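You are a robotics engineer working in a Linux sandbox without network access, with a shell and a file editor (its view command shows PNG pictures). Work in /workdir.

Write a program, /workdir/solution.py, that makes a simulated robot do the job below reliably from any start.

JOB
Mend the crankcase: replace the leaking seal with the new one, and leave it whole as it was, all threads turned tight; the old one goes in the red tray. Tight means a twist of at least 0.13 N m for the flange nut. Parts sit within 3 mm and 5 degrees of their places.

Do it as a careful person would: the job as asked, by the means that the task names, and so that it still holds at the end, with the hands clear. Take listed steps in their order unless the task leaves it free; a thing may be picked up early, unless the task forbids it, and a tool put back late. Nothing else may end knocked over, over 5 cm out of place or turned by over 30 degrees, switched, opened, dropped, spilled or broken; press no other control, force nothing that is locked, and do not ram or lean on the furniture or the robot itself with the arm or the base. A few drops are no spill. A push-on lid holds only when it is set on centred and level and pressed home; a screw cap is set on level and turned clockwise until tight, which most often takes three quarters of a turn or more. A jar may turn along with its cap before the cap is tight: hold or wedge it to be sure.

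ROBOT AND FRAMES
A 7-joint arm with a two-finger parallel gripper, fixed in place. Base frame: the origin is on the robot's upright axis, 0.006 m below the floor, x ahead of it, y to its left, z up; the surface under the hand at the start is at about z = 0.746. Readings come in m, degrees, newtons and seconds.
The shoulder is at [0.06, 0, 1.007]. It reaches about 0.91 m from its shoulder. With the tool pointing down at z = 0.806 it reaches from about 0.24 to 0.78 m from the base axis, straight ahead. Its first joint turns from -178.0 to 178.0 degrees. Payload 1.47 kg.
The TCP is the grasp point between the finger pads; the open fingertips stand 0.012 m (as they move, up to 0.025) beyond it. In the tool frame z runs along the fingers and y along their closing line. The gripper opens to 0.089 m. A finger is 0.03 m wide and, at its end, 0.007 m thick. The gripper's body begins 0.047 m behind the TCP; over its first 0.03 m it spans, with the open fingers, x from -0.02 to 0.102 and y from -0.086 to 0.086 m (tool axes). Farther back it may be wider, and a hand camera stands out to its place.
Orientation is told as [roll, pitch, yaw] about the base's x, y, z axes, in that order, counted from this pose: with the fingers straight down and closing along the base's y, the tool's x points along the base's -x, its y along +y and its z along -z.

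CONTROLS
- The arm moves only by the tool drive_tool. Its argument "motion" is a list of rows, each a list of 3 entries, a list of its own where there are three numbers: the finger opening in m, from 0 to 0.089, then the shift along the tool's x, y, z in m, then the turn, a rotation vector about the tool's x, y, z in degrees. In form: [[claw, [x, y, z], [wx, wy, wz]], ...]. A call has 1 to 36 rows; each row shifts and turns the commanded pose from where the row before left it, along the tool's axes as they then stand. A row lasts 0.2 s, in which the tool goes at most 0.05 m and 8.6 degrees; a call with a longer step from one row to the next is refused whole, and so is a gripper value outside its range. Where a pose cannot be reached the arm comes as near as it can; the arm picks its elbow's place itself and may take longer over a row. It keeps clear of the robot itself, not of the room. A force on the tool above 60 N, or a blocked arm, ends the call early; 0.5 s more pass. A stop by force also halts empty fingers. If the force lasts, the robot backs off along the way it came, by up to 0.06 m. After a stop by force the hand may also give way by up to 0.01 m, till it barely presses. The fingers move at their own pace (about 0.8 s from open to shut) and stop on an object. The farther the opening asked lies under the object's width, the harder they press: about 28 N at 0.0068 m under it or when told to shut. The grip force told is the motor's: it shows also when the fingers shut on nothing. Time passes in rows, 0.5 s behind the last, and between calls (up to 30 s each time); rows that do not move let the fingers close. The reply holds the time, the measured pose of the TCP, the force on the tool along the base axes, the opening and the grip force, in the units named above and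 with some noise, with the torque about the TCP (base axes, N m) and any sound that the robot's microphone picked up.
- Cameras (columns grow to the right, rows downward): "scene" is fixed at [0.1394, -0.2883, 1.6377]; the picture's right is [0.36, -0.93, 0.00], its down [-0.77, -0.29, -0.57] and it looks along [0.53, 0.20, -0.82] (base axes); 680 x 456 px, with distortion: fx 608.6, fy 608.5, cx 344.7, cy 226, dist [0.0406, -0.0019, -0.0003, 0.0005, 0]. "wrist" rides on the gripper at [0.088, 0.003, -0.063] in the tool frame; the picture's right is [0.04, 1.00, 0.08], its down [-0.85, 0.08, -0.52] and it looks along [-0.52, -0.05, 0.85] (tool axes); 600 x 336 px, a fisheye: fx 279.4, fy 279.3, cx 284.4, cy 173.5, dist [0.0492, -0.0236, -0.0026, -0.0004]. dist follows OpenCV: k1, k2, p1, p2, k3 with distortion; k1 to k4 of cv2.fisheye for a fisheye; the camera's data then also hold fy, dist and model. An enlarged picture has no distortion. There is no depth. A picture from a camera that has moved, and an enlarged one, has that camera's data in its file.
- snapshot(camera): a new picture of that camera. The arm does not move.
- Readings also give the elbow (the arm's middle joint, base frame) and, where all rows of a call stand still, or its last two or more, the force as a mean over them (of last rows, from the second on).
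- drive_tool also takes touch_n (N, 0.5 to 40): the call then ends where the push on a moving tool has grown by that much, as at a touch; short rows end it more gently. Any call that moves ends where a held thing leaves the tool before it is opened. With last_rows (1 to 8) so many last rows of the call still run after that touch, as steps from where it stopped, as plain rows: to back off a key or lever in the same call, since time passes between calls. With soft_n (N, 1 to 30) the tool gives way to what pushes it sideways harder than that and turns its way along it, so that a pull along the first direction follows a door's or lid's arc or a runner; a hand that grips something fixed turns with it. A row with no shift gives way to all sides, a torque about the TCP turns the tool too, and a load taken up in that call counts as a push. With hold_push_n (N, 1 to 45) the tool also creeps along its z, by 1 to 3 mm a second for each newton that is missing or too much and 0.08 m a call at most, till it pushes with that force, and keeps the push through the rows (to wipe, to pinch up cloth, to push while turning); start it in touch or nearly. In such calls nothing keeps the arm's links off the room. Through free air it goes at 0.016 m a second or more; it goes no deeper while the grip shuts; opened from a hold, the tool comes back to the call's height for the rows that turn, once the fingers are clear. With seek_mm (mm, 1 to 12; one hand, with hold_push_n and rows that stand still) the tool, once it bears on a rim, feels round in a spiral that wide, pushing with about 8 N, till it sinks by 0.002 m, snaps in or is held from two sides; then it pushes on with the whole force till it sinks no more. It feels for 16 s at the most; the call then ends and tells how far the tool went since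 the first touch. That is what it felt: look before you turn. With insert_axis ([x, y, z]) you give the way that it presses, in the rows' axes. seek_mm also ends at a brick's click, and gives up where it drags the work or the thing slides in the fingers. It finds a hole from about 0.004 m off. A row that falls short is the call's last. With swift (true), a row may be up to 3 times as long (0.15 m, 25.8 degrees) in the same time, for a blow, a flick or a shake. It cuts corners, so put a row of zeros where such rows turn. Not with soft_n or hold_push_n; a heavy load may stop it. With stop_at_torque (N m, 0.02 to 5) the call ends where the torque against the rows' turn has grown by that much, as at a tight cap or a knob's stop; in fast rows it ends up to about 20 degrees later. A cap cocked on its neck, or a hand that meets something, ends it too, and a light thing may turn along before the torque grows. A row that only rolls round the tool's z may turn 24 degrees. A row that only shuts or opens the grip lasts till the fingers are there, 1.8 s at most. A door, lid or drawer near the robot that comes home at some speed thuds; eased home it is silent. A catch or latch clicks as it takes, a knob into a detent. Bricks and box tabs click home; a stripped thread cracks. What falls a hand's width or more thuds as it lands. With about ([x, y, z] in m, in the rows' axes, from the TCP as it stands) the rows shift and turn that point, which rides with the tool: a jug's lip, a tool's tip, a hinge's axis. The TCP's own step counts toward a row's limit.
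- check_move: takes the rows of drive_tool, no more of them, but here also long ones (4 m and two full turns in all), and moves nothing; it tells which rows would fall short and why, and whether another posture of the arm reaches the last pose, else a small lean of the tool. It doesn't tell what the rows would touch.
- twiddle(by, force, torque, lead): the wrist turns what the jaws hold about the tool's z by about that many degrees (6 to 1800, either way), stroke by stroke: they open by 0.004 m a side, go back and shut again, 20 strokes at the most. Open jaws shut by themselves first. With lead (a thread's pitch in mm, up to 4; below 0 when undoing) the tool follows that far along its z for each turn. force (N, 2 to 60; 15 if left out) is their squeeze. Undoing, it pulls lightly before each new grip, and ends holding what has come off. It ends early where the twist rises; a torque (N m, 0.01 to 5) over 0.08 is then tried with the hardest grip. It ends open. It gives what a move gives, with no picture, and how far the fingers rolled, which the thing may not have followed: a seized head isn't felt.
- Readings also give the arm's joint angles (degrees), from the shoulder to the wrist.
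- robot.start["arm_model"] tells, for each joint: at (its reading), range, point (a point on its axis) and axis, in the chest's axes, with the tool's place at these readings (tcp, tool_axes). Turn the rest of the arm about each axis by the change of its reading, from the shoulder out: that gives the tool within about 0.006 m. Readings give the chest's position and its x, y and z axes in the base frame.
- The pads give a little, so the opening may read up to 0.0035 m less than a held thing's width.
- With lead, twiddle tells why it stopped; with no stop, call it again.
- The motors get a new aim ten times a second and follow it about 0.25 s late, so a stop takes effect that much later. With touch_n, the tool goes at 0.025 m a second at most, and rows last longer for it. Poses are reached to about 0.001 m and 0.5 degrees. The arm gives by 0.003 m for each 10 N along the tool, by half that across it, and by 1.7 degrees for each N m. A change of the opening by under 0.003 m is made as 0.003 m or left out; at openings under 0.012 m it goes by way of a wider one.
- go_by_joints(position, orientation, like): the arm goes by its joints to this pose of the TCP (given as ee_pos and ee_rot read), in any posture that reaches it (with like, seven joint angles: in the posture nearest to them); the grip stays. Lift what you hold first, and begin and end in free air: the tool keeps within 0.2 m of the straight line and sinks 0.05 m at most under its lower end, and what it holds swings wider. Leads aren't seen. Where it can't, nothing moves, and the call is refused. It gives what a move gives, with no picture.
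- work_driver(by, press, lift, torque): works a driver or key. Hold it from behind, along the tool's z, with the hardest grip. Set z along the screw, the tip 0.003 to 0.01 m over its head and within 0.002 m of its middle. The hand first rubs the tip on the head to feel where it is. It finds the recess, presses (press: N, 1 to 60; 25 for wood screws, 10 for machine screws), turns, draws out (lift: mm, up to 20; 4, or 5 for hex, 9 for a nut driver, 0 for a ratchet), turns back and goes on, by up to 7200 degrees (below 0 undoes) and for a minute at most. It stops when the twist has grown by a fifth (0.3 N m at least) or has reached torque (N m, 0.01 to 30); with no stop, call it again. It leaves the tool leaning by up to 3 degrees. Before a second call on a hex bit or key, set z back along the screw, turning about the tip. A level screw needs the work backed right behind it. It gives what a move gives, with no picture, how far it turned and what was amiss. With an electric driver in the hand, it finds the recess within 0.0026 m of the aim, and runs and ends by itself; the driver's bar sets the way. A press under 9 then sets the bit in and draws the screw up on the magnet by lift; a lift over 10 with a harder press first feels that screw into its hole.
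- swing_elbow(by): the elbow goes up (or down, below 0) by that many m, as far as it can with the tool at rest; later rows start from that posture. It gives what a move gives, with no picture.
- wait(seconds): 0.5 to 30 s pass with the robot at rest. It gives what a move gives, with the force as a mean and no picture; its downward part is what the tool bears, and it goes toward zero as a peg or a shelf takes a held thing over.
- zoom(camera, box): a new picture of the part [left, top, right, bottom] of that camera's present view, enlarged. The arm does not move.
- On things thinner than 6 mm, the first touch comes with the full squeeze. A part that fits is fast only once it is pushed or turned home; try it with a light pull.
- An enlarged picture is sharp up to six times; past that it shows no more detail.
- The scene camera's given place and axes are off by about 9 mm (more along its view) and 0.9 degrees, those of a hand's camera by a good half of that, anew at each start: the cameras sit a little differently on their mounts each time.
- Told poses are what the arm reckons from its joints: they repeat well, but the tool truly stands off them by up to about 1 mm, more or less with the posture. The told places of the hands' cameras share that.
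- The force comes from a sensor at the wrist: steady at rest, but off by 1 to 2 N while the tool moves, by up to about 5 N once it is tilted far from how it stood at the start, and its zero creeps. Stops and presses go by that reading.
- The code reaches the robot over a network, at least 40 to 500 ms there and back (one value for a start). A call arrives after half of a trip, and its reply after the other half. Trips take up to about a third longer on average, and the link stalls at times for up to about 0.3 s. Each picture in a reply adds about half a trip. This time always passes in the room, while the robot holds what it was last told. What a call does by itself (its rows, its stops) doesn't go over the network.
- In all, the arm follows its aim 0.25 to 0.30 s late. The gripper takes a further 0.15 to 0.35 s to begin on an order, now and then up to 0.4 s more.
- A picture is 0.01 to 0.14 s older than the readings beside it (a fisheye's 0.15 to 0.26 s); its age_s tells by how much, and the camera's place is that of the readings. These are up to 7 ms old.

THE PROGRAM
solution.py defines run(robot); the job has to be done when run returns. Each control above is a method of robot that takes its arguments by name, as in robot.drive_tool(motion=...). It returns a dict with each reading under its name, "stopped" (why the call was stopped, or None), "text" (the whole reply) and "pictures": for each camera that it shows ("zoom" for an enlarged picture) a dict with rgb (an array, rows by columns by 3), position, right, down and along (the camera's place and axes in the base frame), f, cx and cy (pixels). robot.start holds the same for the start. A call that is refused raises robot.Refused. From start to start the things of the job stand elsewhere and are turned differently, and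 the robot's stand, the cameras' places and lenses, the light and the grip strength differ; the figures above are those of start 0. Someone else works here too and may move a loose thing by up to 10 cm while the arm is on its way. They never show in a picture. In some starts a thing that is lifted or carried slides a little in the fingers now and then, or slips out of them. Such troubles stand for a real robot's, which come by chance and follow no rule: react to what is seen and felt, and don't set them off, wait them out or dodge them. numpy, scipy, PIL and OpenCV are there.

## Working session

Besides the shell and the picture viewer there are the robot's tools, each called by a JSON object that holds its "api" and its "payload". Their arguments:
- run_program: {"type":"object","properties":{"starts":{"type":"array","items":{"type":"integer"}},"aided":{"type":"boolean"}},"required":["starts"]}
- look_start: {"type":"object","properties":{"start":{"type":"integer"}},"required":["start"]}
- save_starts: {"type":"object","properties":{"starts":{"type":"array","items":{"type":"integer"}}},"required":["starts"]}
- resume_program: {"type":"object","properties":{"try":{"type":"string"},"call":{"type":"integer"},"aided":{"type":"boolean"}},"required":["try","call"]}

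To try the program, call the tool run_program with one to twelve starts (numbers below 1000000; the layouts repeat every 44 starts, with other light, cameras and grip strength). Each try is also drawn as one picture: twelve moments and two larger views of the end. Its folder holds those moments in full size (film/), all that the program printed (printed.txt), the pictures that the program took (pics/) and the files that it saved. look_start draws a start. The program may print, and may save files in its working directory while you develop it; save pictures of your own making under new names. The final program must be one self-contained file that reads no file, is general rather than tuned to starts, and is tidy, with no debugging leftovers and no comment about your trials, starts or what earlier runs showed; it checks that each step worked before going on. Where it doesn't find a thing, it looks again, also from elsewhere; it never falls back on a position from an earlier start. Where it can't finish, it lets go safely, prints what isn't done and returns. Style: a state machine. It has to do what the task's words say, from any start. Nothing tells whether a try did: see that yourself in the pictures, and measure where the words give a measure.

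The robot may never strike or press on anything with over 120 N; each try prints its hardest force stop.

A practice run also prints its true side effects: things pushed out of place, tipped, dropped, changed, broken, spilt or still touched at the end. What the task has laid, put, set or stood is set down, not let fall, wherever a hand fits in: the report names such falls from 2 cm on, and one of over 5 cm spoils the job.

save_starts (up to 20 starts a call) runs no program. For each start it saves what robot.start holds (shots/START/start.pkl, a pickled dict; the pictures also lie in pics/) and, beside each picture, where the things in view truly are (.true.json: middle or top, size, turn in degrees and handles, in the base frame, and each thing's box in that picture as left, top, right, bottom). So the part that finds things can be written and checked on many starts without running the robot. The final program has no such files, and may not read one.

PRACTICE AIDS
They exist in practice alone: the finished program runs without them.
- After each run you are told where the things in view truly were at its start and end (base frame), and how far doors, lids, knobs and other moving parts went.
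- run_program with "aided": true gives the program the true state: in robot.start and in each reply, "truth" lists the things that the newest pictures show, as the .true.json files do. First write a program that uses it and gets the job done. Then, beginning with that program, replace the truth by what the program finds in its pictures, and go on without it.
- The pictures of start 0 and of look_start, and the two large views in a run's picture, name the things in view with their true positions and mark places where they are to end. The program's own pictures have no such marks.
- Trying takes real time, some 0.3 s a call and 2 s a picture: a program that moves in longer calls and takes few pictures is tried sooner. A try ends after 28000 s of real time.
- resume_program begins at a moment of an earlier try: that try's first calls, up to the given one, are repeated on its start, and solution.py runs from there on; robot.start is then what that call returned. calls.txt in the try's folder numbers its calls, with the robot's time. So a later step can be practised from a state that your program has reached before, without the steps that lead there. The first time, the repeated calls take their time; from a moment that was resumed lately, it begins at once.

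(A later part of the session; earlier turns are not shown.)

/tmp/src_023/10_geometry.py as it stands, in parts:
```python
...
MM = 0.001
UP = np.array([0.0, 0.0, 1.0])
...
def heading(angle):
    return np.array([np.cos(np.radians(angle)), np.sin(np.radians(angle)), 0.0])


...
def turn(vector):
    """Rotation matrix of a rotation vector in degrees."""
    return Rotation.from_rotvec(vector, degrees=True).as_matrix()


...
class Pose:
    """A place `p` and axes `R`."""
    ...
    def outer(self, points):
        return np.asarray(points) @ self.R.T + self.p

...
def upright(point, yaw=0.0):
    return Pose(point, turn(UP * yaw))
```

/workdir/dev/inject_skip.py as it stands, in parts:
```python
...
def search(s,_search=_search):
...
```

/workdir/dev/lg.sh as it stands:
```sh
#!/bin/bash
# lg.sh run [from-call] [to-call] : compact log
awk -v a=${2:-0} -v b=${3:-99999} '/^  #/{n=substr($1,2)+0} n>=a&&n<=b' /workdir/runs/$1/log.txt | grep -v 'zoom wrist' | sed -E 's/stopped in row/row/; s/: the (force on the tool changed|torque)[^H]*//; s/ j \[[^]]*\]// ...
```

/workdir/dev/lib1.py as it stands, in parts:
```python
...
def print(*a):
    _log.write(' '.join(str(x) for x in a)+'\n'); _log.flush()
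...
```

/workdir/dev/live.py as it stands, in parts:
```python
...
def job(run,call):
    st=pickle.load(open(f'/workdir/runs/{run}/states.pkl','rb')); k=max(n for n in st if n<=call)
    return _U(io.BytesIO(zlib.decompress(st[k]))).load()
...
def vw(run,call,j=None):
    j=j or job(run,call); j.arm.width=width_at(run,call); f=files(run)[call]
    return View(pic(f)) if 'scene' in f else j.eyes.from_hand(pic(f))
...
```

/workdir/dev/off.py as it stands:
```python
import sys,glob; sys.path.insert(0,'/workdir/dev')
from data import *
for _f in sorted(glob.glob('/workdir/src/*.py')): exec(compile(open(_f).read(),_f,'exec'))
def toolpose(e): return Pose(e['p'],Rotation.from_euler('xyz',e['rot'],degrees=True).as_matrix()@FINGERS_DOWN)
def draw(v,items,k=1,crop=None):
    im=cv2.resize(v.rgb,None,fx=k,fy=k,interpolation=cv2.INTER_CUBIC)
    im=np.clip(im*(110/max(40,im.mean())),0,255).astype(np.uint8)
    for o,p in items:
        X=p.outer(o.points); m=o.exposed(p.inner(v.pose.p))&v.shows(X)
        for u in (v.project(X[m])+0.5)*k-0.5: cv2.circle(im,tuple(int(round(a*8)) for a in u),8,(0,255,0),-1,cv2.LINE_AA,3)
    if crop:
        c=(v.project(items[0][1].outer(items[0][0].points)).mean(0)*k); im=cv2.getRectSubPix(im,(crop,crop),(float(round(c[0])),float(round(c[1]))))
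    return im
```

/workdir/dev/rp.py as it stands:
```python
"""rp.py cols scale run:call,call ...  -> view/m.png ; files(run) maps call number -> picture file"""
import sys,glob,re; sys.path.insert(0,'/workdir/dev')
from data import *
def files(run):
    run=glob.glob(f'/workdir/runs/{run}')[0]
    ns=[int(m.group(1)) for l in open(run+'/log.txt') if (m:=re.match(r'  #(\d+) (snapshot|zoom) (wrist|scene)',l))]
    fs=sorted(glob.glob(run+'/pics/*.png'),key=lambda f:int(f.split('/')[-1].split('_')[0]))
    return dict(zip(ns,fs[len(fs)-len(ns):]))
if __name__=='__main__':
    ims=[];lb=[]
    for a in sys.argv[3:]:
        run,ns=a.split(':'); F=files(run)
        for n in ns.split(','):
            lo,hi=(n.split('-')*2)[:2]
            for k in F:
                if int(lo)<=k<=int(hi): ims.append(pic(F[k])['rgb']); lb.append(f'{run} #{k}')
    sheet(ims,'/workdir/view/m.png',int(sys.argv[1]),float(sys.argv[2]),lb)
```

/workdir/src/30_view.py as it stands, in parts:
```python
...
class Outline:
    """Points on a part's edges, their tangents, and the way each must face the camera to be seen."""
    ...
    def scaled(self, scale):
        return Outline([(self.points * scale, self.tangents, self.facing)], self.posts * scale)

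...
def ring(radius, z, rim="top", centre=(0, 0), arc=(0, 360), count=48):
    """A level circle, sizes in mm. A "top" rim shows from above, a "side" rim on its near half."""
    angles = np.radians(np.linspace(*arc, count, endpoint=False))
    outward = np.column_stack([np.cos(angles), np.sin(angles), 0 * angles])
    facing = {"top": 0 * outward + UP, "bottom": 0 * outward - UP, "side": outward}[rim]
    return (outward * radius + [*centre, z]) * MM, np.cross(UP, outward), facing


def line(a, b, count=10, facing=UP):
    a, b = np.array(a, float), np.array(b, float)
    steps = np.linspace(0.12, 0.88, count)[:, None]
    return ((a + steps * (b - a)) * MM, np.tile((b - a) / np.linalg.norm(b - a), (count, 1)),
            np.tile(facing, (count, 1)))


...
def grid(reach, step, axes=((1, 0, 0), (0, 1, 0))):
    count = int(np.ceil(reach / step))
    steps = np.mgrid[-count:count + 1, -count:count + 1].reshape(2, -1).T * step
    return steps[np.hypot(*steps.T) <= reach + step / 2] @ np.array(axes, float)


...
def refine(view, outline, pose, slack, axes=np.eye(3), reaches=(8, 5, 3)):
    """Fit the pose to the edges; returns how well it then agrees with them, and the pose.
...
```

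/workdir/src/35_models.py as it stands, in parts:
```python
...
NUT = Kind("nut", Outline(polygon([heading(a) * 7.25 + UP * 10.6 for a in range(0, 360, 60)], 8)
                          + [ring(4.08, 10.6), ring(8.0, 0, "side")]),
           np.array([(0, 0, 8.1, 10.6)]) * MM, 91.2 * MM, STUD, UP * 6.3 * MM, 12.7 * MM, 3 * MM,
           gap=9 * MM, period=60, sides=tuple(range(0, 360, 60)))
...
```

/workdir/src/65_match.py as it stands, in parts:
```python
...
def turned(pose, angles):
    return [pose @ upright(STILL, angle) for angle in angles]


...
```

{"api": "run_program", "payload": {"starts": [76,78,79,81,82,83,84,85], "aided": true}}

```text
start 76: the program ran to its end; ended at 335 s after 98 calls; force stops 0; side effects: none; picture: runs/028_start76/film.png
truly, at the start (base frame, m): splash shield middle [0.608, 0.105, 0.821], turned -79.0 degrees; three-legged pump middle [0.63, 0.109, 0.868], turned -79.0 degrees; steel spacer middle [0.697, 0.122, 0.829], turned -79.0 degrees; steel spacer middle [0.548, 0.174, 0.829], turned -79.0 degrees; steel spacer middle [0.578, 0.018, 0.829], turned -79.0 degrees; new seal middle [0.775, -0.008, 0.746], turned 162.0 degrees; flange nut middle [0.697, 0.122, 0.839], turned -79.0 degrees; flange nut middle [0.548, 0.174, 0.839], turned -79.0 degrees; flange nut middle [0.578, 0.018, 0.839], turned -79.0 degrees; red tray top [0.641, 0.342, 0.743], turned -73.0 degrees
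truly, at the end (base frame, m): splash shield middle [0.608, 0.105, 0.821], turned -79.0 degrees; three-legged pump middle [0.63, 0.109, 0.868], turned -79.0 degrees; steel spacer middle [0.697, 0.122, 0.829], turned -79.0 degrees; steel spacer middle [0.548, 0.174, 0.829], turned -79.0 degrees; steel spacer middle [0.578, 0.018, 0.829], turned -79.0 degrees; new seal middle [0.775, -0.008, 0.746], turned 162.0 degrees; flange nut middle [0.335, 0.31, 0.744], turned 117.0 degrees; flange nut middle [0.548, 0.174, 0.839], turned -79.0 degrees; flange nut middle [0.578, 0.018, 0.839], turned -79.0 degrees; red tray top [0.641, 0.342, 0.743], turned -73.0 degrees; peg board middle [0.5, 0.324, 0.746], turned -91.0 degrees; red tray middle [0.641, 0.342, 0.75], turned -73.0 degrees; leaflet middle [0.831, 0.409, 0.862], turned -66.0 degrees
trouble 79 PARK injected drop
trouble 88 LOCATE the part slipped out of the fingers
trouble 91 LOCATE the arm did not get there (out of reach)

start 78: the program ran to its end; ended at 1028 s after 289 calls; force stops 0; side effects: sc nut1 was dropped, not set down; picture: runs/028_start78/film.png
truly, at the start (base frame, m): splash shield middle [0.59, 0.127, 0.819], turned -76.0 degrees; three-legged pump middle [0.61, 0.132, 0.863], turned -76.0 degrees; steel spacer middle [0.673, 0.148, 0.827], turned -76.0 degrees; steel spacer middle [0.53, 0.189, 0.827], turned -76.0 degrees; steel spacer middle [0.566, 0.045, 0.827], turned -76.0 degrees; new seal middle [0.456, 0.2, 0.749], turned 166.0 degrees; flange nut middle [0.673, 0.148, 0.836], turned -76.0 degrees; flange nut middle [0.53, 0.189, 0.836], turned -76.0 degrees; flange nut middle [0.566, 0.045, 0.836], turned -76.0 degrees; red tray top [0.607, 0.362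, 0.746], turned -68.0 degrees; peg board middle [0.439, 0.34, 0.749], turned -39.0 degrees; red tray middle [0.607, 0.362, 0.752], turned -68.0 degrees
truly, at the end (base frame, m): 
trouble 121 PARK injected drop
trouble 286 LOCATE the nut does not stay where it is put
Stopped: the nut does not stay where it is put. Not done: take off the nut, take off the nut, take off the spacer, take off the spacer, take off the spacer, take off the pump, take off the splash shield, put the leaking seal in the red tray, fit the new seal, fit the splash shield, fit the pump, fit the spacer, fit the spacer, fit the spacer, fit the nut, fit the nut, fit the nut.

start 79: the program ran to its end; ended at 615 s after 162 calls; force stops 2, the hardest at 60 N; side effects: sc pump is still touched; picture: runs/028_start79/film.png
truly, at the start (base frame, m): splash shield middle [0.609, 0.104, 0.816], turned -80.0 degrees; three-legged pump middle [0.631, 0.108, 0.862], turned -80.0 degrees; steel spacer middle [0.697, 0.12, 0.824], turned -80.0 degrees; steel spacer middle [0.55, 0.173, 0.824], turned -80.0 degrees; steel spacer middle [0.578, 0.019, 0.824], turned -80.0 degrees; new seal middle [0.668, -0.038, 0.742], turned 175.0 degrees; flange nut middle [0.697, 0.12, 0.833], turned -80.0 degrees; flange nut middle [0.55, 0.173, 0.833], turned -80.0 degrees; flange nut middle [0.578, 0.019, 0.833], turned -80.0 degrees; red tray top [0.671, 0.326, 0.739], turned -73.0 degrees
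truly, at the end (base frame, m): 
trouble 76 PARK injected drop
trouble 114 PARK injected drop
trouble 147 PARK injected drop

start 81: the program ran to its end; ended at 525 s after 142 calls; force stops 5, the hardest at 68 N; side effects: sc nut1 on the floor; the hand isn't clear of sc pump; picture: runs/028_start81/film.png
truly, at the start (base frame, m): splash shield middle [0.5, -0.396, 0.811], turned -131.0 degrees; three-legged pump middle [0.517, -0.411, 0.858], turned -131.0 degrees; steel spacer middle [0.568, -0.456, 0.82], turned -131.0 degrees; steel spacer middle [0.517, -0.307, 0.82], turned -131.0 degrees; steel spacer middle [0.414, -0.426, 0.82], turned -131.0 degrees; new seal middle [0.389, -0.517, 0.737], turned 105.0 degrees; flange nut middle [0.568, -0.456, 0.829], turned -131.0 degrees; flange nut middle [0.517, -0.307, 0.829], turned -131.0 degrees; flange nut middle [0.414, -0.426, 0.829], turned -131.0 degrees; red tray top [0.751, -0.234, 0.734], turned -130.0 degrees
truly, at the end (base frame, m): splash shield middle [0.5, -0.396, 0.811], turned -131.0 degrees; three-legged pump middle [0.517, -0.411, 0.858], turned -131.0 degrees; steel spacer middle [0.568, -0.456, 0.82], turned -131.0 degrees; steel spacer middle [0.516, -0.307, 0.82], turned -133.0 degrees; steel spacer middle [0.414, -0.426, 0.82], turned -131.0 degrees; new seal middle [0.389, -0.517, 0.737], turned 105.0 degrees; flange nut middle [0.371, -0.283, 0.736], turned -44.0 degrees; flange nut middle [0.414, -0.426, 0.829], turned -131.0 degrees; peg board middle [0.603, -0.166, 0.737], turned -96.0 degrees; red tray middle [0.751, -0.234, 0.741], turned -130.0 degrees; leaflet middle [0.865, -0.367, 0.86], turned -129.0 degrees
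trouble 121 PARK injected drop
trouble 130 LOCATE the arm did not get there (stopped in row 30: the force on the tool passed its l
trouble 133 LOCATE the arm did not get there (stopped in row 6: the force on the tool passed its li

start 82: the program ran to its end; ended at 141 s after 72 calls; force stops 0; side effects: none; picture: runs/028_start82/film.png
truly, at the start (base frame, m): splash shield middle [0.525, -0.241, 0.829], turned -103.0 degrees; three-legged pump middle [0.547, -0.246, 0.876], turned -103.0 degrees; steel spacer middle [0.612, -0.261, 0.838], turned -103.0 degrees; steel spacer middle [0.498, -0.156, 0.838], turned -103.0 degrees; steel spacer middle [0.465, -0.307, 0.838], turned -103.0 degrees; new seal middle [0.676, -0.228, 0.756], turned -129.0 degrees; flange nut middle [0.612, -0.261, 0.847], turned -103.0 degrees; flange nut middle [0.498, -0.156, 0.847], turned -103.0 degrees; flange nut middle [0.465, -0.307, 0.847], turned -103.0 degrees; red tray top [0.654, 0.007, 0.753], turned -96.0 degrees
truly, at the end (base frame, m): splash shield middle [0.525, -0.241, 0.829], turned -103.0 degrees; three-legged pump middle [0.547, -0.246, 0.876], turned -103.0 degrees; steel spacer middle [0.612, -0.261, 0.838], turned -103.0 degrees; steel spacer middle [0.498, -0.156, 0.838], turned -103.0 degrees; steel spacer middle [0.465, -0.307, 0.838], turned -103.0 degrees; new seal middle [0.676, -0.228, 0.756], turned -129.0 degrees; flange nut middle [0.612, -0.261, 0.847], turned -103.0 degrees; flange nut middle [0.498, -0.156, 0.847], turned -103.0 degrees; flange nut middle [0.465, -0.307, 0.847], turned -103.0 degrees; red tray top [0.654, 0.007, 0.753], turned -96.0 degrees; peg board middle [0.502, 0.023, 0.757], turned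 -95.0 degrees; red tray middle [0.654, 0.007, 0.76], turned -96.0 degrees; leaflet middle [0.872, -0.054, 0.893], turned -102.0 degrees
trouble 12 MEASURE the pump's label was not seen
trouble 24 MEASURE the pump's label was not seen
trouble 36 MEASURE the pump's label was not seen

start 83: the program ran to its end; ended at 1298 s after 556 calls; force stops 0; side effects: sc seal on the floor; sc worn was dropped, not set down; sc shield was dropped, not set down; picture: runs/028_start83/film.png
truly, at the start (base frame, m): splash shield middle [0.558, -0.142, 0.819], turned -86.0 degrees; three-legged pump middle [0.58, -0.14, 0.865], turned -86.0 degrees; steel spacer middle [0.647, -0.135, 0.828], turned -86.0 degrees; steel spacer middle [0.508, -0.068, 0.828], turned -86.0 degrees; steel spacer middle [0.519, -0.222, 0.828], turned -86.0 degrees; new seal middle [0.46, -0.326, 0.746], turned 133.0 degrees; flange nut middle [0.647, -0.135, 0.837], turned -86.0 degrees; flange nut middle [0.508, -0.068, 0.837], turned -86.0 degrees; flange nut middle [0.519, -0.222, 0.837], turned -86.0 degrees; red tray top [0.62, 0.134, 0.743], turned -89.0 degrees; peg board middle [0.472, 0.087, 0.747], turned -101.0 degrees
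truly, at the end (base frame, m): splash shield middle [0.361, -0.317, 0.752], turned -90.0 degrees; three-legged pump middle [0.463, -0.506, 0.792], turned -75.0 degrees; steel spacer middle [0.408, -0.189, 0.743], turned -135.0 degrees; steel spacer middle [0.343, -0.192, 0.743], turned -90.0 degrees; steel spacer middle [0.412, -0.253, 0.743], turned -69.0 degrees; new seal middle [-0.303, -1.233, 0.019], turned -89.0 degrees; flange nut middle [0.405, -0.122, 0.745], turned -9.0 degrees; flange nut middle [0.391, -0.044, 0.747], turned -52.0 degrees; flange nut middle [0.273, -0.338, 0.747], turned 86.0 degrees; leaking seal middle [0.516, 0.038, 0.754], turned -53.0 degrees; red tray top [0.62, 0.134, 0.743], turned -89.0 degrees; peg board middle [0.472, 0.087, 0.747], turned -101.0 degrees; red tray middle [0.62, 0.134, 0.75], turned -89.0 degrees
trouble 139 PARK injected drop
trouble 187 PARK injected drop
trouble 240 PARK injected drop
Stopped: the new seal does not stay where it is put. Not done: fit the new seal, fit the splash shield, fit the pump, fit the spacer, fit the spacer, fit the spacer, fit the nut.

start 84: the program ran to its end; ended at 274 s after 85 calls; force stops 5, the hardest at 96 N; side effects: sc pump is still touched; picture: runs/028_start84/film.png
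truly, at the start (base frame, m): splash shield middle [0.558, -0.135, 0.811], turned -93.0 degrees; three-legged pump middle [0.579, -0.137, 0.856], turned -93.0 degrees; steel spacer middle [0.644, -0.14, 0.819], turned -93.0 degrees; steel spacer middle [0.518, -0.058, 0.819], turned -93.0 degrees; steel spacer middle [0.511, -0.208, 0.819], turned -93.0 degrees; new seal middle [0.454, -0.247, 0.74], turned -54.0 degrees; flange nut middle [0.644, -0.14, 0.828], turned -93.0 degrees; flange nut middle [0.518, -0.058, 0.828], turned -93.0 degrees; flange nut middle [0.511, -0.208, 0.828], turned -93.0 degrees; red tray top [0.673, 0.06, 0.737], turned -105.0 degrees
truly, at the end (base frame, m): splash shield middle [0.558, -0.135, 0.811], turned -93.0 degrees; three-legged pump middle [0.579, -0.137, 0.856], turned -93.0 degrees; steel spacer middle [0.644, -0.14, 0.819], turned -96.0 degrees; steel spacer middle [0.518, -0.058, 0.819], turned -93.0 degrees; steel spacer middle [0.511, -0.208, 0.819], turned -93.0 degrees; new seal middle [0.454, -0.247, 0.74], turned -54.0 degrees; flange nut middle [0.629, -0.139, 0.821], turned 61.0 degrees; flange nut middle [0.518, -0.058, 0.828], turned -93.0 degrees; flange nut middle [0.511, -0.208, 0.828], turned -93.0 degrees; red tray top [0.673, 0.06, 0.737], turned -105.0 degrees; red tray middle [0.673, 0.06, 0.745], turned -105.0 degrees; peg board middle [0.516, 0.148, 0.74], turned -67.0 degrees; engine flywheel middle [0.78, -0.444, 0.756], turned -129.0 degrees; leaflet middle [0.882, 0.187, 0.87], turned -88.0 degrees
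trouble 70 PARK injected drop
trouble 73 LOCATE the arm did not get there (stopped in row 7: the force on the tool passed its li
trouble 76 LOCATE the arm did not get there (stopped in row 5: the force on the tool passed its li

start 85: the program ran to its end; ended at 1036 s after 341 calls; force stops 0; side effects: sc worn was dropped, not set down; sc spacer2 was dropped, not set down; picture: runs/028_start85/film.png
truly, at the start (base frame, m): splash shield middle [0.66, -0.115, 0.825], turned -97.0 degrees; three-legged pump middle [0.681, -0.117, 0.869], turned -97.0 degrees; steel spacer middle [0.744, -0.125, 0.832], turned -97.0 degrees; steel spacer middle [0.626, -0.037, 0.832], turned -97.0 degrees; steel spacer middle [0.609, -0.183, 0.832], turned -97.0 degrees; new seal middle [0.552, -0.091, 0.755], turned -25.0 degrees; flange nut middle [0.744, -0.125, 0.841], turned -97.0 degrees; flange nut middle [0.626, -0.037, 0.841], turned -97.0 degrees; flange nut middle [0.609, -0.183, 0.841], turned -97.0 degrees; red tray top [0.783, 0.114, 0.752], turned -112.0 degrees
truly, at the end (base frame, m): splash shield middle [0.468, 0.043, 0.76], turned -89.0 degrees; three-legged pump middle [0.454, -0.342, 0.798], turned -90.0 degrees; steel spacer middle [0.431, -0.024, 0.752], turned -89.0 degrees; steel spacer middle [0.481, -0.143, 0.752], turned -106.0 degrees; steel spacer middle [0.408, -0.106, 0.752], turned -71.0 degrees; new seal middle [0.371, -0.162, 0.755], turned 4.0 degrees; flange nut middle [0.468, -0.082, 0.753], turned 100.0 degrees; flange nut middle [0.606, -0.047, 0.766], turned 22.0 degrees; flange nut middle [0.499, -0.029, 0.753], turned 55.0 degrees; leaking seal middle [0.643, 0.058, 0.761], turned 98.0 degrees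; red tray top [0.783, 0.114, 0.752], turned -112.0 degrees; peg board middle [0.611, 0.117, 0.755], turned -117.0 degrees
trouble 85 PARK injected drop
trouble 119 PARK injected drop
trouble 153 PARK injected drop
```

```bash
cd /workdir && grep -hE '^(DROP|SKIPPED|SEARCH FAILED)' runs/028*/log.txt | sed 's/\.0//g' | cut -c1-130; dev/lg.sh 028_start82 0 12 | cut -c1-150; dev/lg.sh 028_start84 67 76 | cut -c1-170
```

```text
DROP nut PARK from [-69, 2, 198] to ([-229, 253, 5], 'tilt', 0, 'moved', 298)
DROP nut PARK from [-148, -56, 127] to None
DROP nut PARK from [-69, 1, 196] to ([-41, -24, 76], 'tilt', 93, 'moved', 37)
SKIPPED nut
DROP nut PARK from [-154, 2, 18] to ([-156, 1, 5], 'tilt', 0, 'moved', 1)
DROP nut PARK from [-58, -78, 118] to None
DROP nut PARK from [-86, 72, 119] to ([70, -261, -734], 'tilt', 180, 'moved', 368)
DROP nut PARK from [-152, 94, 67] to ([-159, 110, 7], 'tilt', 103, 'moved', 17)
SKIPPED nut
DROP nut PARK from [-83, -61, 118] to ([-299, -174, 7], 'tilt', 97, 'moved', 244)
SKIPPED nut
DROP spacer PARK from [-45, -78, 117] to ([-45, -77, 88], 'tilt', 0, 'moved', 0)
DROP splash shield PARK from [-216, -154, 139] to ([-210, -160, 12], 'tilt', 0, 'moved', 9)
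DROP leaking seal DISCARD from [22, 71, 156] to ([-28, 182, 14], 'tilt', 155, 'moved', 123)
SKIPPED leaking seal
DROP new seal FIT from [-1, 1, 151] to ([-826, -400, -709], 'tilt', 91, 'moved', 918)
DROP nut PARK from [25, 9, 188] to ([71, 1, 88], 'tilt', 11, 'moved', 46)
DROP nut PARK from [86, -0, 144] to ([85, 1, 101], 'tilt', 0, 'moved', 1)
DROP nut PARK from [-191, 11, 185] to ([-194, 9, 4], 'tilt', 0, 'moved', 3)
DROP nut PARK from [-87, 71, 112] to ([-61, 61, 17], 'tilt', 101, 'moved', 28)
SKIPPED nut
DROP nut PARK from [-171, 65, 18] to ([-170, 66, 4], 'tilt', 0, 'moved', 2)
DROP spacer PARK from [-233, 59, 27] to ([-238, 62, 3], 'tilt', 0, 'moved', 6)
DROP spacer PARK from [-247, -23, 65] to ([-251, -22, 3], 'tilt', 0, 'moved', 3)
DROP splash shield PARK from [-207, 137, 131] to ([-209, 133, 11], 'tilt', 0, 'moved', 4)
DROP leaking seal DISCARD from [-12, 203, 169] to ([-8, 199, 6], 'tilt', 0, 'moved', 5)
DROP leaking seal DISCARD from [-14, 215, 171] to ([-38, 170, 12], 'tilt', 161, 'moved', 51)
SKIPPED leaking seal
DROP new seal FIT from [-282, -90, 18] to ([-280, -82, 6], 'tilt', 0, 'moved', 8)
 #1 snapshot wrist
STATE FIND_CRANKCASE None None call 1 t 0
 #2 snapshot wrist
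 #3 snapshot scene
 #4 t5 go_by 0 [479.0,-213.9,1035.1] [0.2,19.8,167.9] F [0.1,-0.2,0.0] T 0.02 w 88.8 0.1
 #5 t6 3 [478.8,-213.9,1035.2] [0.1,19.8,167.8] F [0.0,-0.1,0.1] T 0.02 w 88.8 0.0
STATE MEASURE None None call 6 t 6.5
 #7 t13 6 [496.9,-195.7,1017.2] [0.0,0.1,167.6] F [-0.1,-0.1,-0.2] T 0.0 w 0.0 22.9
 #9 t16 6 [476.9,-283.2,1017.3] [-0.1,0.1,167.1] F [-0.1,0.0,0.0] T 0.0 w 0.0 22.1
 #11 t22 25 [521.1,-246.3,987.2] [0.0,0.1,47.6] F [-0.1,-0.2,0.1] T -0.01 w 0.0 22.0
TROUBLE the pump's label was not seen
STATE RECOVER None None call 12 t 21.9
 #67 t251 8 [583.1,-128.8,950.0] [0.2,-0.3,-145.9] F [0.0,-0.3,-0.1] T 0.0 w 16.8 0.0 HEARD thud
 #68 t252 2 [583.2,-128.8,950.0] [0.2,-0.3,-145.9] F [0.0,-0.2,-0.1] T 0.01 w 4.1 0.0
 #69 snapshot scene
 #70 snapshot wrist
DROP nut PARK from [25.0,9.0,188.0] to ([71.0,1.0,88.0],'tilt',11,'moved',46)
TROUBLE injected drop
STATE RECOVER nut PARK call 70 t 252.1
 #71 t254 2 [583.2,-128.8,950.0] [0.2,-0.3,-145.9] F [0.1,-0.2,-0.2] T 0.0 w 20.9 0.2
 #72 t255 3 [583.2,-128.8,950.0] [0.2,-0.3,-145.9] F [0.0,-0.2,-0.1] T 0.0 w 20.9 0.0
STATE LOCATE nut PARK call 72 t 255.0
 #73 t257 9 [584.4,-129.8,932.0] [-1.5,-0.4,-140.5] F [-1.4,0.5,3.2] T 0.02 w 21.2 1.2 STOP row 7: the force on the tool passed its limit at 96 N (the readings are from a
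TROUBLE the arm did not get there (row 7: the force on the tool passed its limit at 96 N (the readings are from after the stop); the commanded pose is now the measured on
STATE RECOVER nut PARK call 73 t 257.0
 #74 t259 2 [586.5,-131.0,932.4] [0.6,0.4,-140.7] F [-1.6,0.1,4.0] T -0.01 w 21.5 0.6
 #75 t260 3 [586.5,-131.0,932.4] [0.6,0.4,-140.7] F [-1.7,0.2,4.1] T -0.01 w 21.5 0.6
STATE LOCATE nut PARK call 75 t 259.8
 #76 t261 7 [589.0,-132.0,932.9] [1.7,0.6,-140.6] F [-1.4,0.2,2.1] T 0.0 w 22.0 1.6 STOP row 5: the force on the tool passed its limit at 73 N (the readings are from afte
TROUBLE the arm did not get there (row 5: the force on the tool passed its limit at 73 N (the readings are from after the stop); the commanded pose is now the measured on
STATE RECOVER nut PARK call 76 t 261.4
```

```bash
cd /workdir && python3 dev/rp.py 4 0.5 028_start82:6,8,10,12
```

```text
(no output)
```

View /workdir/view/m.png

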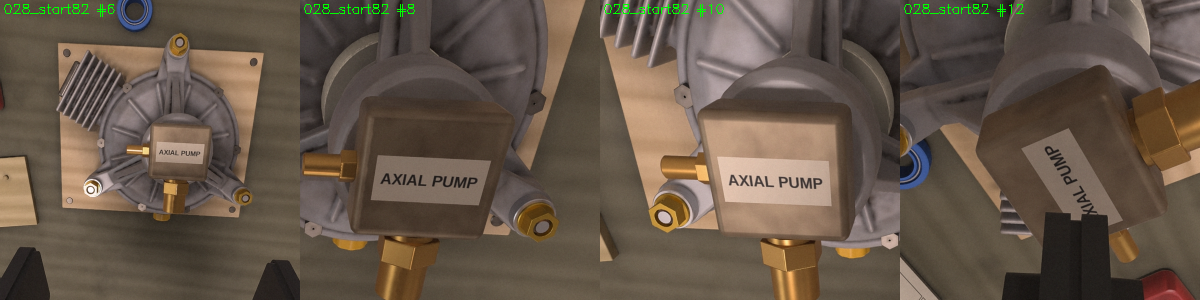

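```bash
cd /workdir; grep -E '^LYING' runs/028*/log.txt | sed -E "s/runs\///; s/\/log.txt:LYING /:/; s/\{.*'tilt': ([0-9]+).*/\1/" | tr '\n' ';'; A=$(grep -E '^LYING' runs/028*/log.txt | sed -E "s/runs\///; s/\/log.txt:LYING /:/; s/ .*//"); python3 dev/rp.py 5 0.45 $A
```

```text
028_start79:84 nut 93;028_start83:148 nut 103;028_start83:150 nut 103;028_start83:195 nut 97;028_start83:197 nut 97;028_start83:199 nut 97;028_start83:312 leaking seal 155;028_start83:314 leaking seal 155;028_start83:316 leaking seal 155;028_start85:163 nut 101;028_start85:310 leaking seal 161;028_start85:312 leaking seal 161;028_start85:314 leaking seal 161;
```

View /workdir/view/m.png

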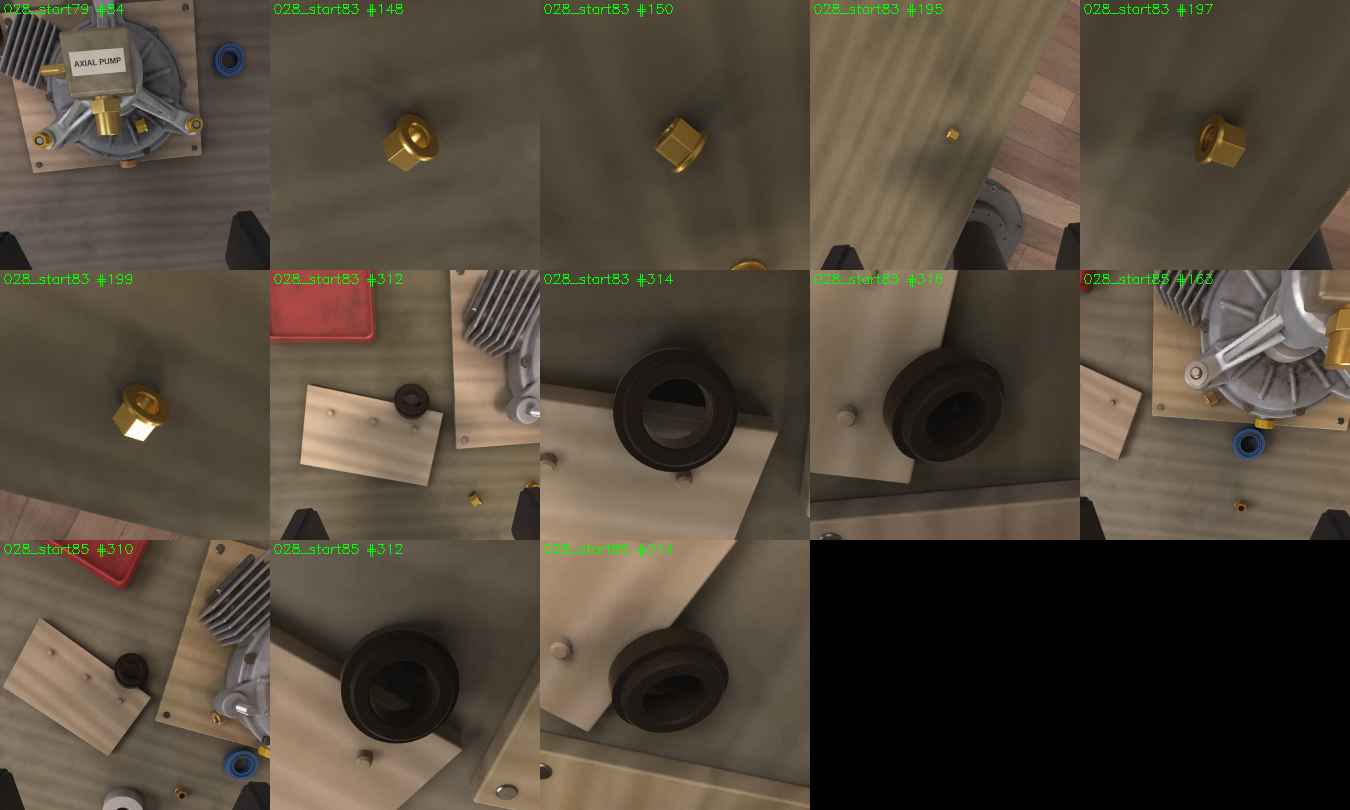

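```bash
cd /workdir && dev/lg.sh 028_start78 121 150 | grep -E 'anywhere|match|on_post|TROUBLE' | sed 's/\.0//g' | cut -c1-150; dev/lg.sh 028_start83 335 400 | grep -E 'anywhere|match|on_post|TROUBLE' | sed 's/\.0//g'| cut -c1-150 | head -16;  grep -h anywhere runs/02[56]*/log.txt | sed 's/\.0//g' | cut -c1-130; dev/lg.sh 028_start76 79 92 | cut -c1-140
```

```text
TROUBLE injected drop
 match nut score [0.33] guess [459.4,37.2,742.4] -> None
 anywhere nut [(0.86,[458,45,742]),(0.59,[535,23,754]),(0.53,[460,47,742])]
 match nut score [0.43] guess [458.4,45,742.4] -> None
 anywhere nut [(0.86,[458,45,742]),(0.59,[535,23,754]),(0.49,[512,106,754])]
 match nut score [0.42] guess [458.2,45,742.4] -> None
 anywhere nut [(0.86,[458,45,742]),(0.59,[535,23,754]),(0.49,[514,108,754])]
 match nut score [0.41] guess [458.3,45,742.4] -> None
 anywhere nut [(0.85,[458,45,742]),(0.58,[535,23,754]),(0.53,[512,107,754])]
 match nut score [0.45] guess [458.2,45,742.4] -> None
 on_post new seal [0.5] None
 anywhere new seal [(0.8,[556,-140,802]),(0.71,[562,-141,802]),(0.69,[553,-141,802])]
 match new seal score [0.36] guess [556.4,-140.4,802.2] -> None
 on_post new seal [0.48] None
 anywhere new seal [(0.74,[559,-143,802]),(0.69,[563,-142,802]),(0.67,[559,-146,802])]
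 match new seal score [0.33] guess [559,-142.5,802.2] -> None
 on_post new seal [0.48] None
 anywhere new seal [(0.81,[555,-141,802]),(0.7,[555,-137,802]),(0.69,[560,-137,802])]
 match new seal score [0.35] guess [555.4,-140.8,802.2] -> None
 on_post new seal [0.51] None
 anywhere new seal [(0.75,[559,-140,802]),(0.71,[562,-144,802]),(0.69,[562,-139,802])]
 match new seal score [0.36] guess [558.8,-139.8,802.2] -> None
 on_post new seal [0.5] None
 anywhere new seal [(0.81,[556,-141,802]),(0.7,[557,-146,802]),(0.67,[562,-141,802])]
 match new seal score [0.37] guess [555.7,-141.4,802.2] -> None
 on_post new seal [0.51] None
    anywhere spacer [(0.94, [338, 220, 732]), (0.45, [340, 217, 732]), (0.24, [333, 223, 732])] true [338, 221] foot 0.731 tilt 0 
    anywhere nut [(0.88, [346, -209, 750]), (0.57, [344, -211, 750]), (0.54, [348, -211, 750])] true [346, -208] foot 0.75 tilt 0 
    anywhere new seal [(0.38, [404, -292, 746]), (0.35, [400, -292, 746]), (0.32, [401, -287, 746])] true [676, -244] foot 0.746 t
    anywhere new seal [(0.32, [401, -288, 746]), (0.31, [410, -166, 746]), (0.3, [401, -292, 746])] true [676, -244] foot 0.746 ti
    anywhere new seal [(0.23, [409, -44, 746]), (0.21, [406, -156, 746]), (0.2, [401, -156, 746])] true [676, -244] foot 0.746 til
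    anywhere new seal [(0.24, [253, -18, 746]), (0.23, [213, -92, 746]), (0.23, [401, -156, 746])] true [676, -244] foot 0.746 til
    anywhere new seal [(0.29, [243, -192, 746]), (0.22, [241, -190, 746]), (0.21, [244, -188, 746])] true [676, -244] foot 0.746 t
    anywhere new seal [(0.36, [396, -292, 746]), (0.34, [401, -293, 746]), (0.31, [397, -296, 746])] true [676, -244] foot 0.746 t
    anywhere new seal [(0.37, [455, -384, 746]), (0.35, [451, -385, 746]), (0.3, [451, -380, 746])] true [676, -244] foot 0.746 ti
    anywhere new seal [(0.71, [674, -243, 746]), (0.63, [572, -183, 758]), (0.62, [670, -239, 746])] true [676, -244] foot 0.746 t
    anywhere nut [(0.82, [420, -69, 746]), (0.52, [533, -200, 758]), (0.45, [539, -113, 758])] true [419, -70] foot 0.746 tilt 0 y
    anywhere splash shield [(0.97, [342, 175, 733]), (0.96, [342, 176, 733]), (0.83, [345, 177, 733])] true [342, 175] foot 0.733 
    anywhere spacer [(0.9, [256, -227, 733]), (0.62, [255, -229, 733]), (0.54, [259, -229, 733])] true [255, -227] foot 0.733 tilt
    anywhere nut [(0.87, [404, -85, 747]), (0.48, [407, -87, 747]), (0.47, [497, -226, 759])] true [404, -84] foot 0.747 tilt 0 ya
 #79 snapshot wrist
DROP nut PARK from [-69.0,2.0,198.0] to ([-229.0,253.0,5.0],'tilt',0,'moved',298)
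TROUBLE injected drop
STATE RECOVER nut PARK call 79 t 296.0
 #80 t299 2 [538.6,92.8,965.3] [0.1,0.1,-121.8] F [0.0,0.5,0.0] T -0.01 w 21.6 0.1
 #81 t301 3 [538.6,92.8,965.3] [0.1,0.1,-121.8] F [0.0,0.6,-0.3] T -0.01 w 21.6 0.1
STATE LOCATE nut PARK call 81 t 300.6
 #82 t306 24 [532.0,92.9,862.5] [0.3,35.8,-174.3] F [-0.4,0.5,0.0] T -0.06 w 21.6 0.0
 match nut score [0.41] guess [539.0,93.2,797.5] -> None true [548.0,174.0] foot 0.833 tilt 0 yaw -79.0
STATE SEARCH nut PARK call 83 t 306.5
 #84 snapshot scene
 #85 snapshot wrist
 #86 t312 14 [478.2,86.6,921.5] [-0.2,20.1,-169.0] F [-0.2,0.6,-0.1] T -0.05 w 88.7 0.0
 anywhere nut [(0.61,[518.0,93.0,739.0]),(0.6,[520.0,93.0,752.0]),(0.59,[521.0,83.0,752.0])] true [548.0,174.0] foot 0.833 tilt 0 yaw -79.0
STATE LOCATE nut PARK call 87 t 312.3
 #88 t319 9 [512.9,85.1,813.4] [0.3,37.8,-167.3] F [-2.7,0.6,1.3] T -0.13 w 21.6 0.1 STOP row 9: the held thing left the tool; the commanded
TROUBLE the part slipped out of the fingers
STATE RECOVER nut PARK call 88 t 318.8
 #89 t320 2 [512.7,85.6,813.6] [0.2,37.6,-167.3] F [-3.5,0.1,2.1] T -0.11 w 21.6 0.0
 #90 t322 3 [512.7,85.6,813.6] [0.2,37.6,-167.3] F [-3.4,0.2,2.1] T -0.11 w 21.6 0.0
STATE LOCATE nut PARK call 90 t 321.6
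 #91 t324 5 [512.7,86.0,813.4] [0.5,37.3,-167.3] F [-11.4,-7.0,21.8] T -0.35 w 22.8 3.8
TROUBLE the arm did not get there (out of reach)
STATE RECOVER nut PARK call 91 t 323.6
 #92 t325 2 [512.8,85.8,813.3] [0.5,37.4,-167.3] F [-10.8,-7.2,21.9] T -0.36 w 23.1 3.7
```

```bash
cd /workdir/dev && cat > t_nut.py <<'E'
from live import *
def fallen_nut(tilt, lift, fl=1.4, ch=4.7):
    corners = [heading(a) * 7.25 for a in range(30, 391, 60)]
    curves = [ring(8, 0, "bottom"), ring(ch, 0, "bottom", count=24), ring(8, 0, "side"), ring(4.08, 10.6, count=24)]
    for a, b in zip(corners, corners[1:]):
        flat = (a + b) / np.linalg.norm(a + b)
        curves += [line(a + UP * 10.6, b + UP * 10.6, 6, facing) for facing in (flat, UP)]
        curves += [line(corner + UP * 2, corner + UP * 10.6, 6, flat) for corner in (a, b)]
    rest = Pose(UP * lift * MM, turn([0, tilt, 0]))
    return Outline([(rest.outer(p), t @ rest.R.T, f @ rest.R.T) for p, t, f in curves])
O={'side':(fallen_nut(100,8.1),range(0,360,10)),'down':(fallen_nut(180,10.6),range(0,60,10)),'up':(NUT.outline,range(0,60,10))}
ims=[]
for run,call,c in [('028_start83',148,(391,-44)),('028_start83',150,(391,-44)),('028_start83',197,(273,-338)),('028_start83',199,(273,-338)),('028_start78',131,(458,45)),('028_start83',195,(273,-338))]:
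    j=job(run,call); fs=files(run); call=min(k for k in fs if k>=call and 'zoom' in fs[k]); v=vw(run,call,j); g=upright([c[0]*MM,c[1]*MM,j.bench.table]); R={}
    for k,(o,ang) in O.items():
        o=o.scaled(j.bench.scale)
        R[k]=max((refine(v,o,p,[3,3,0,0,0,10]) for p in search(v,o,turned(g,ang),grid(0.015,0.6*MM),0.6*MM)),key=lambda r:r[0])+(o,)
    print(run,call,{k:round(float(r[0]),2) for k,r in R.items()})
    s,p,o=R['down' if '78' in run else 'side']; ims.append(draw(v,[(o,p)],2.5,400))
cv2.imwrite('../view/m.png',np.vstack([np.hstack(ims[:3]),np.hstack(ims[3:])])[...,::-1])
E
python3 t_nut.py
```

```text
028_start83 148 {'side': 0.83, 'down': 0.29, 'up': 0.3}
028_start83 150 {'side': 0.81, 'down': 0.25, 'up': 0.32}
028_start83 197 {'side': 0.72, 'down': 0.27, 'up': 0.29}
028_start83 199 {'side': 0.78, 'down': 0.27, 'up': 0.34}
028_start78 132 {'side': 0.51, 'down': 0.78, 'up': 0.43}
028_start83 195 {'side': 0.59, 'down': 0.57, 'up': 0.52}
```

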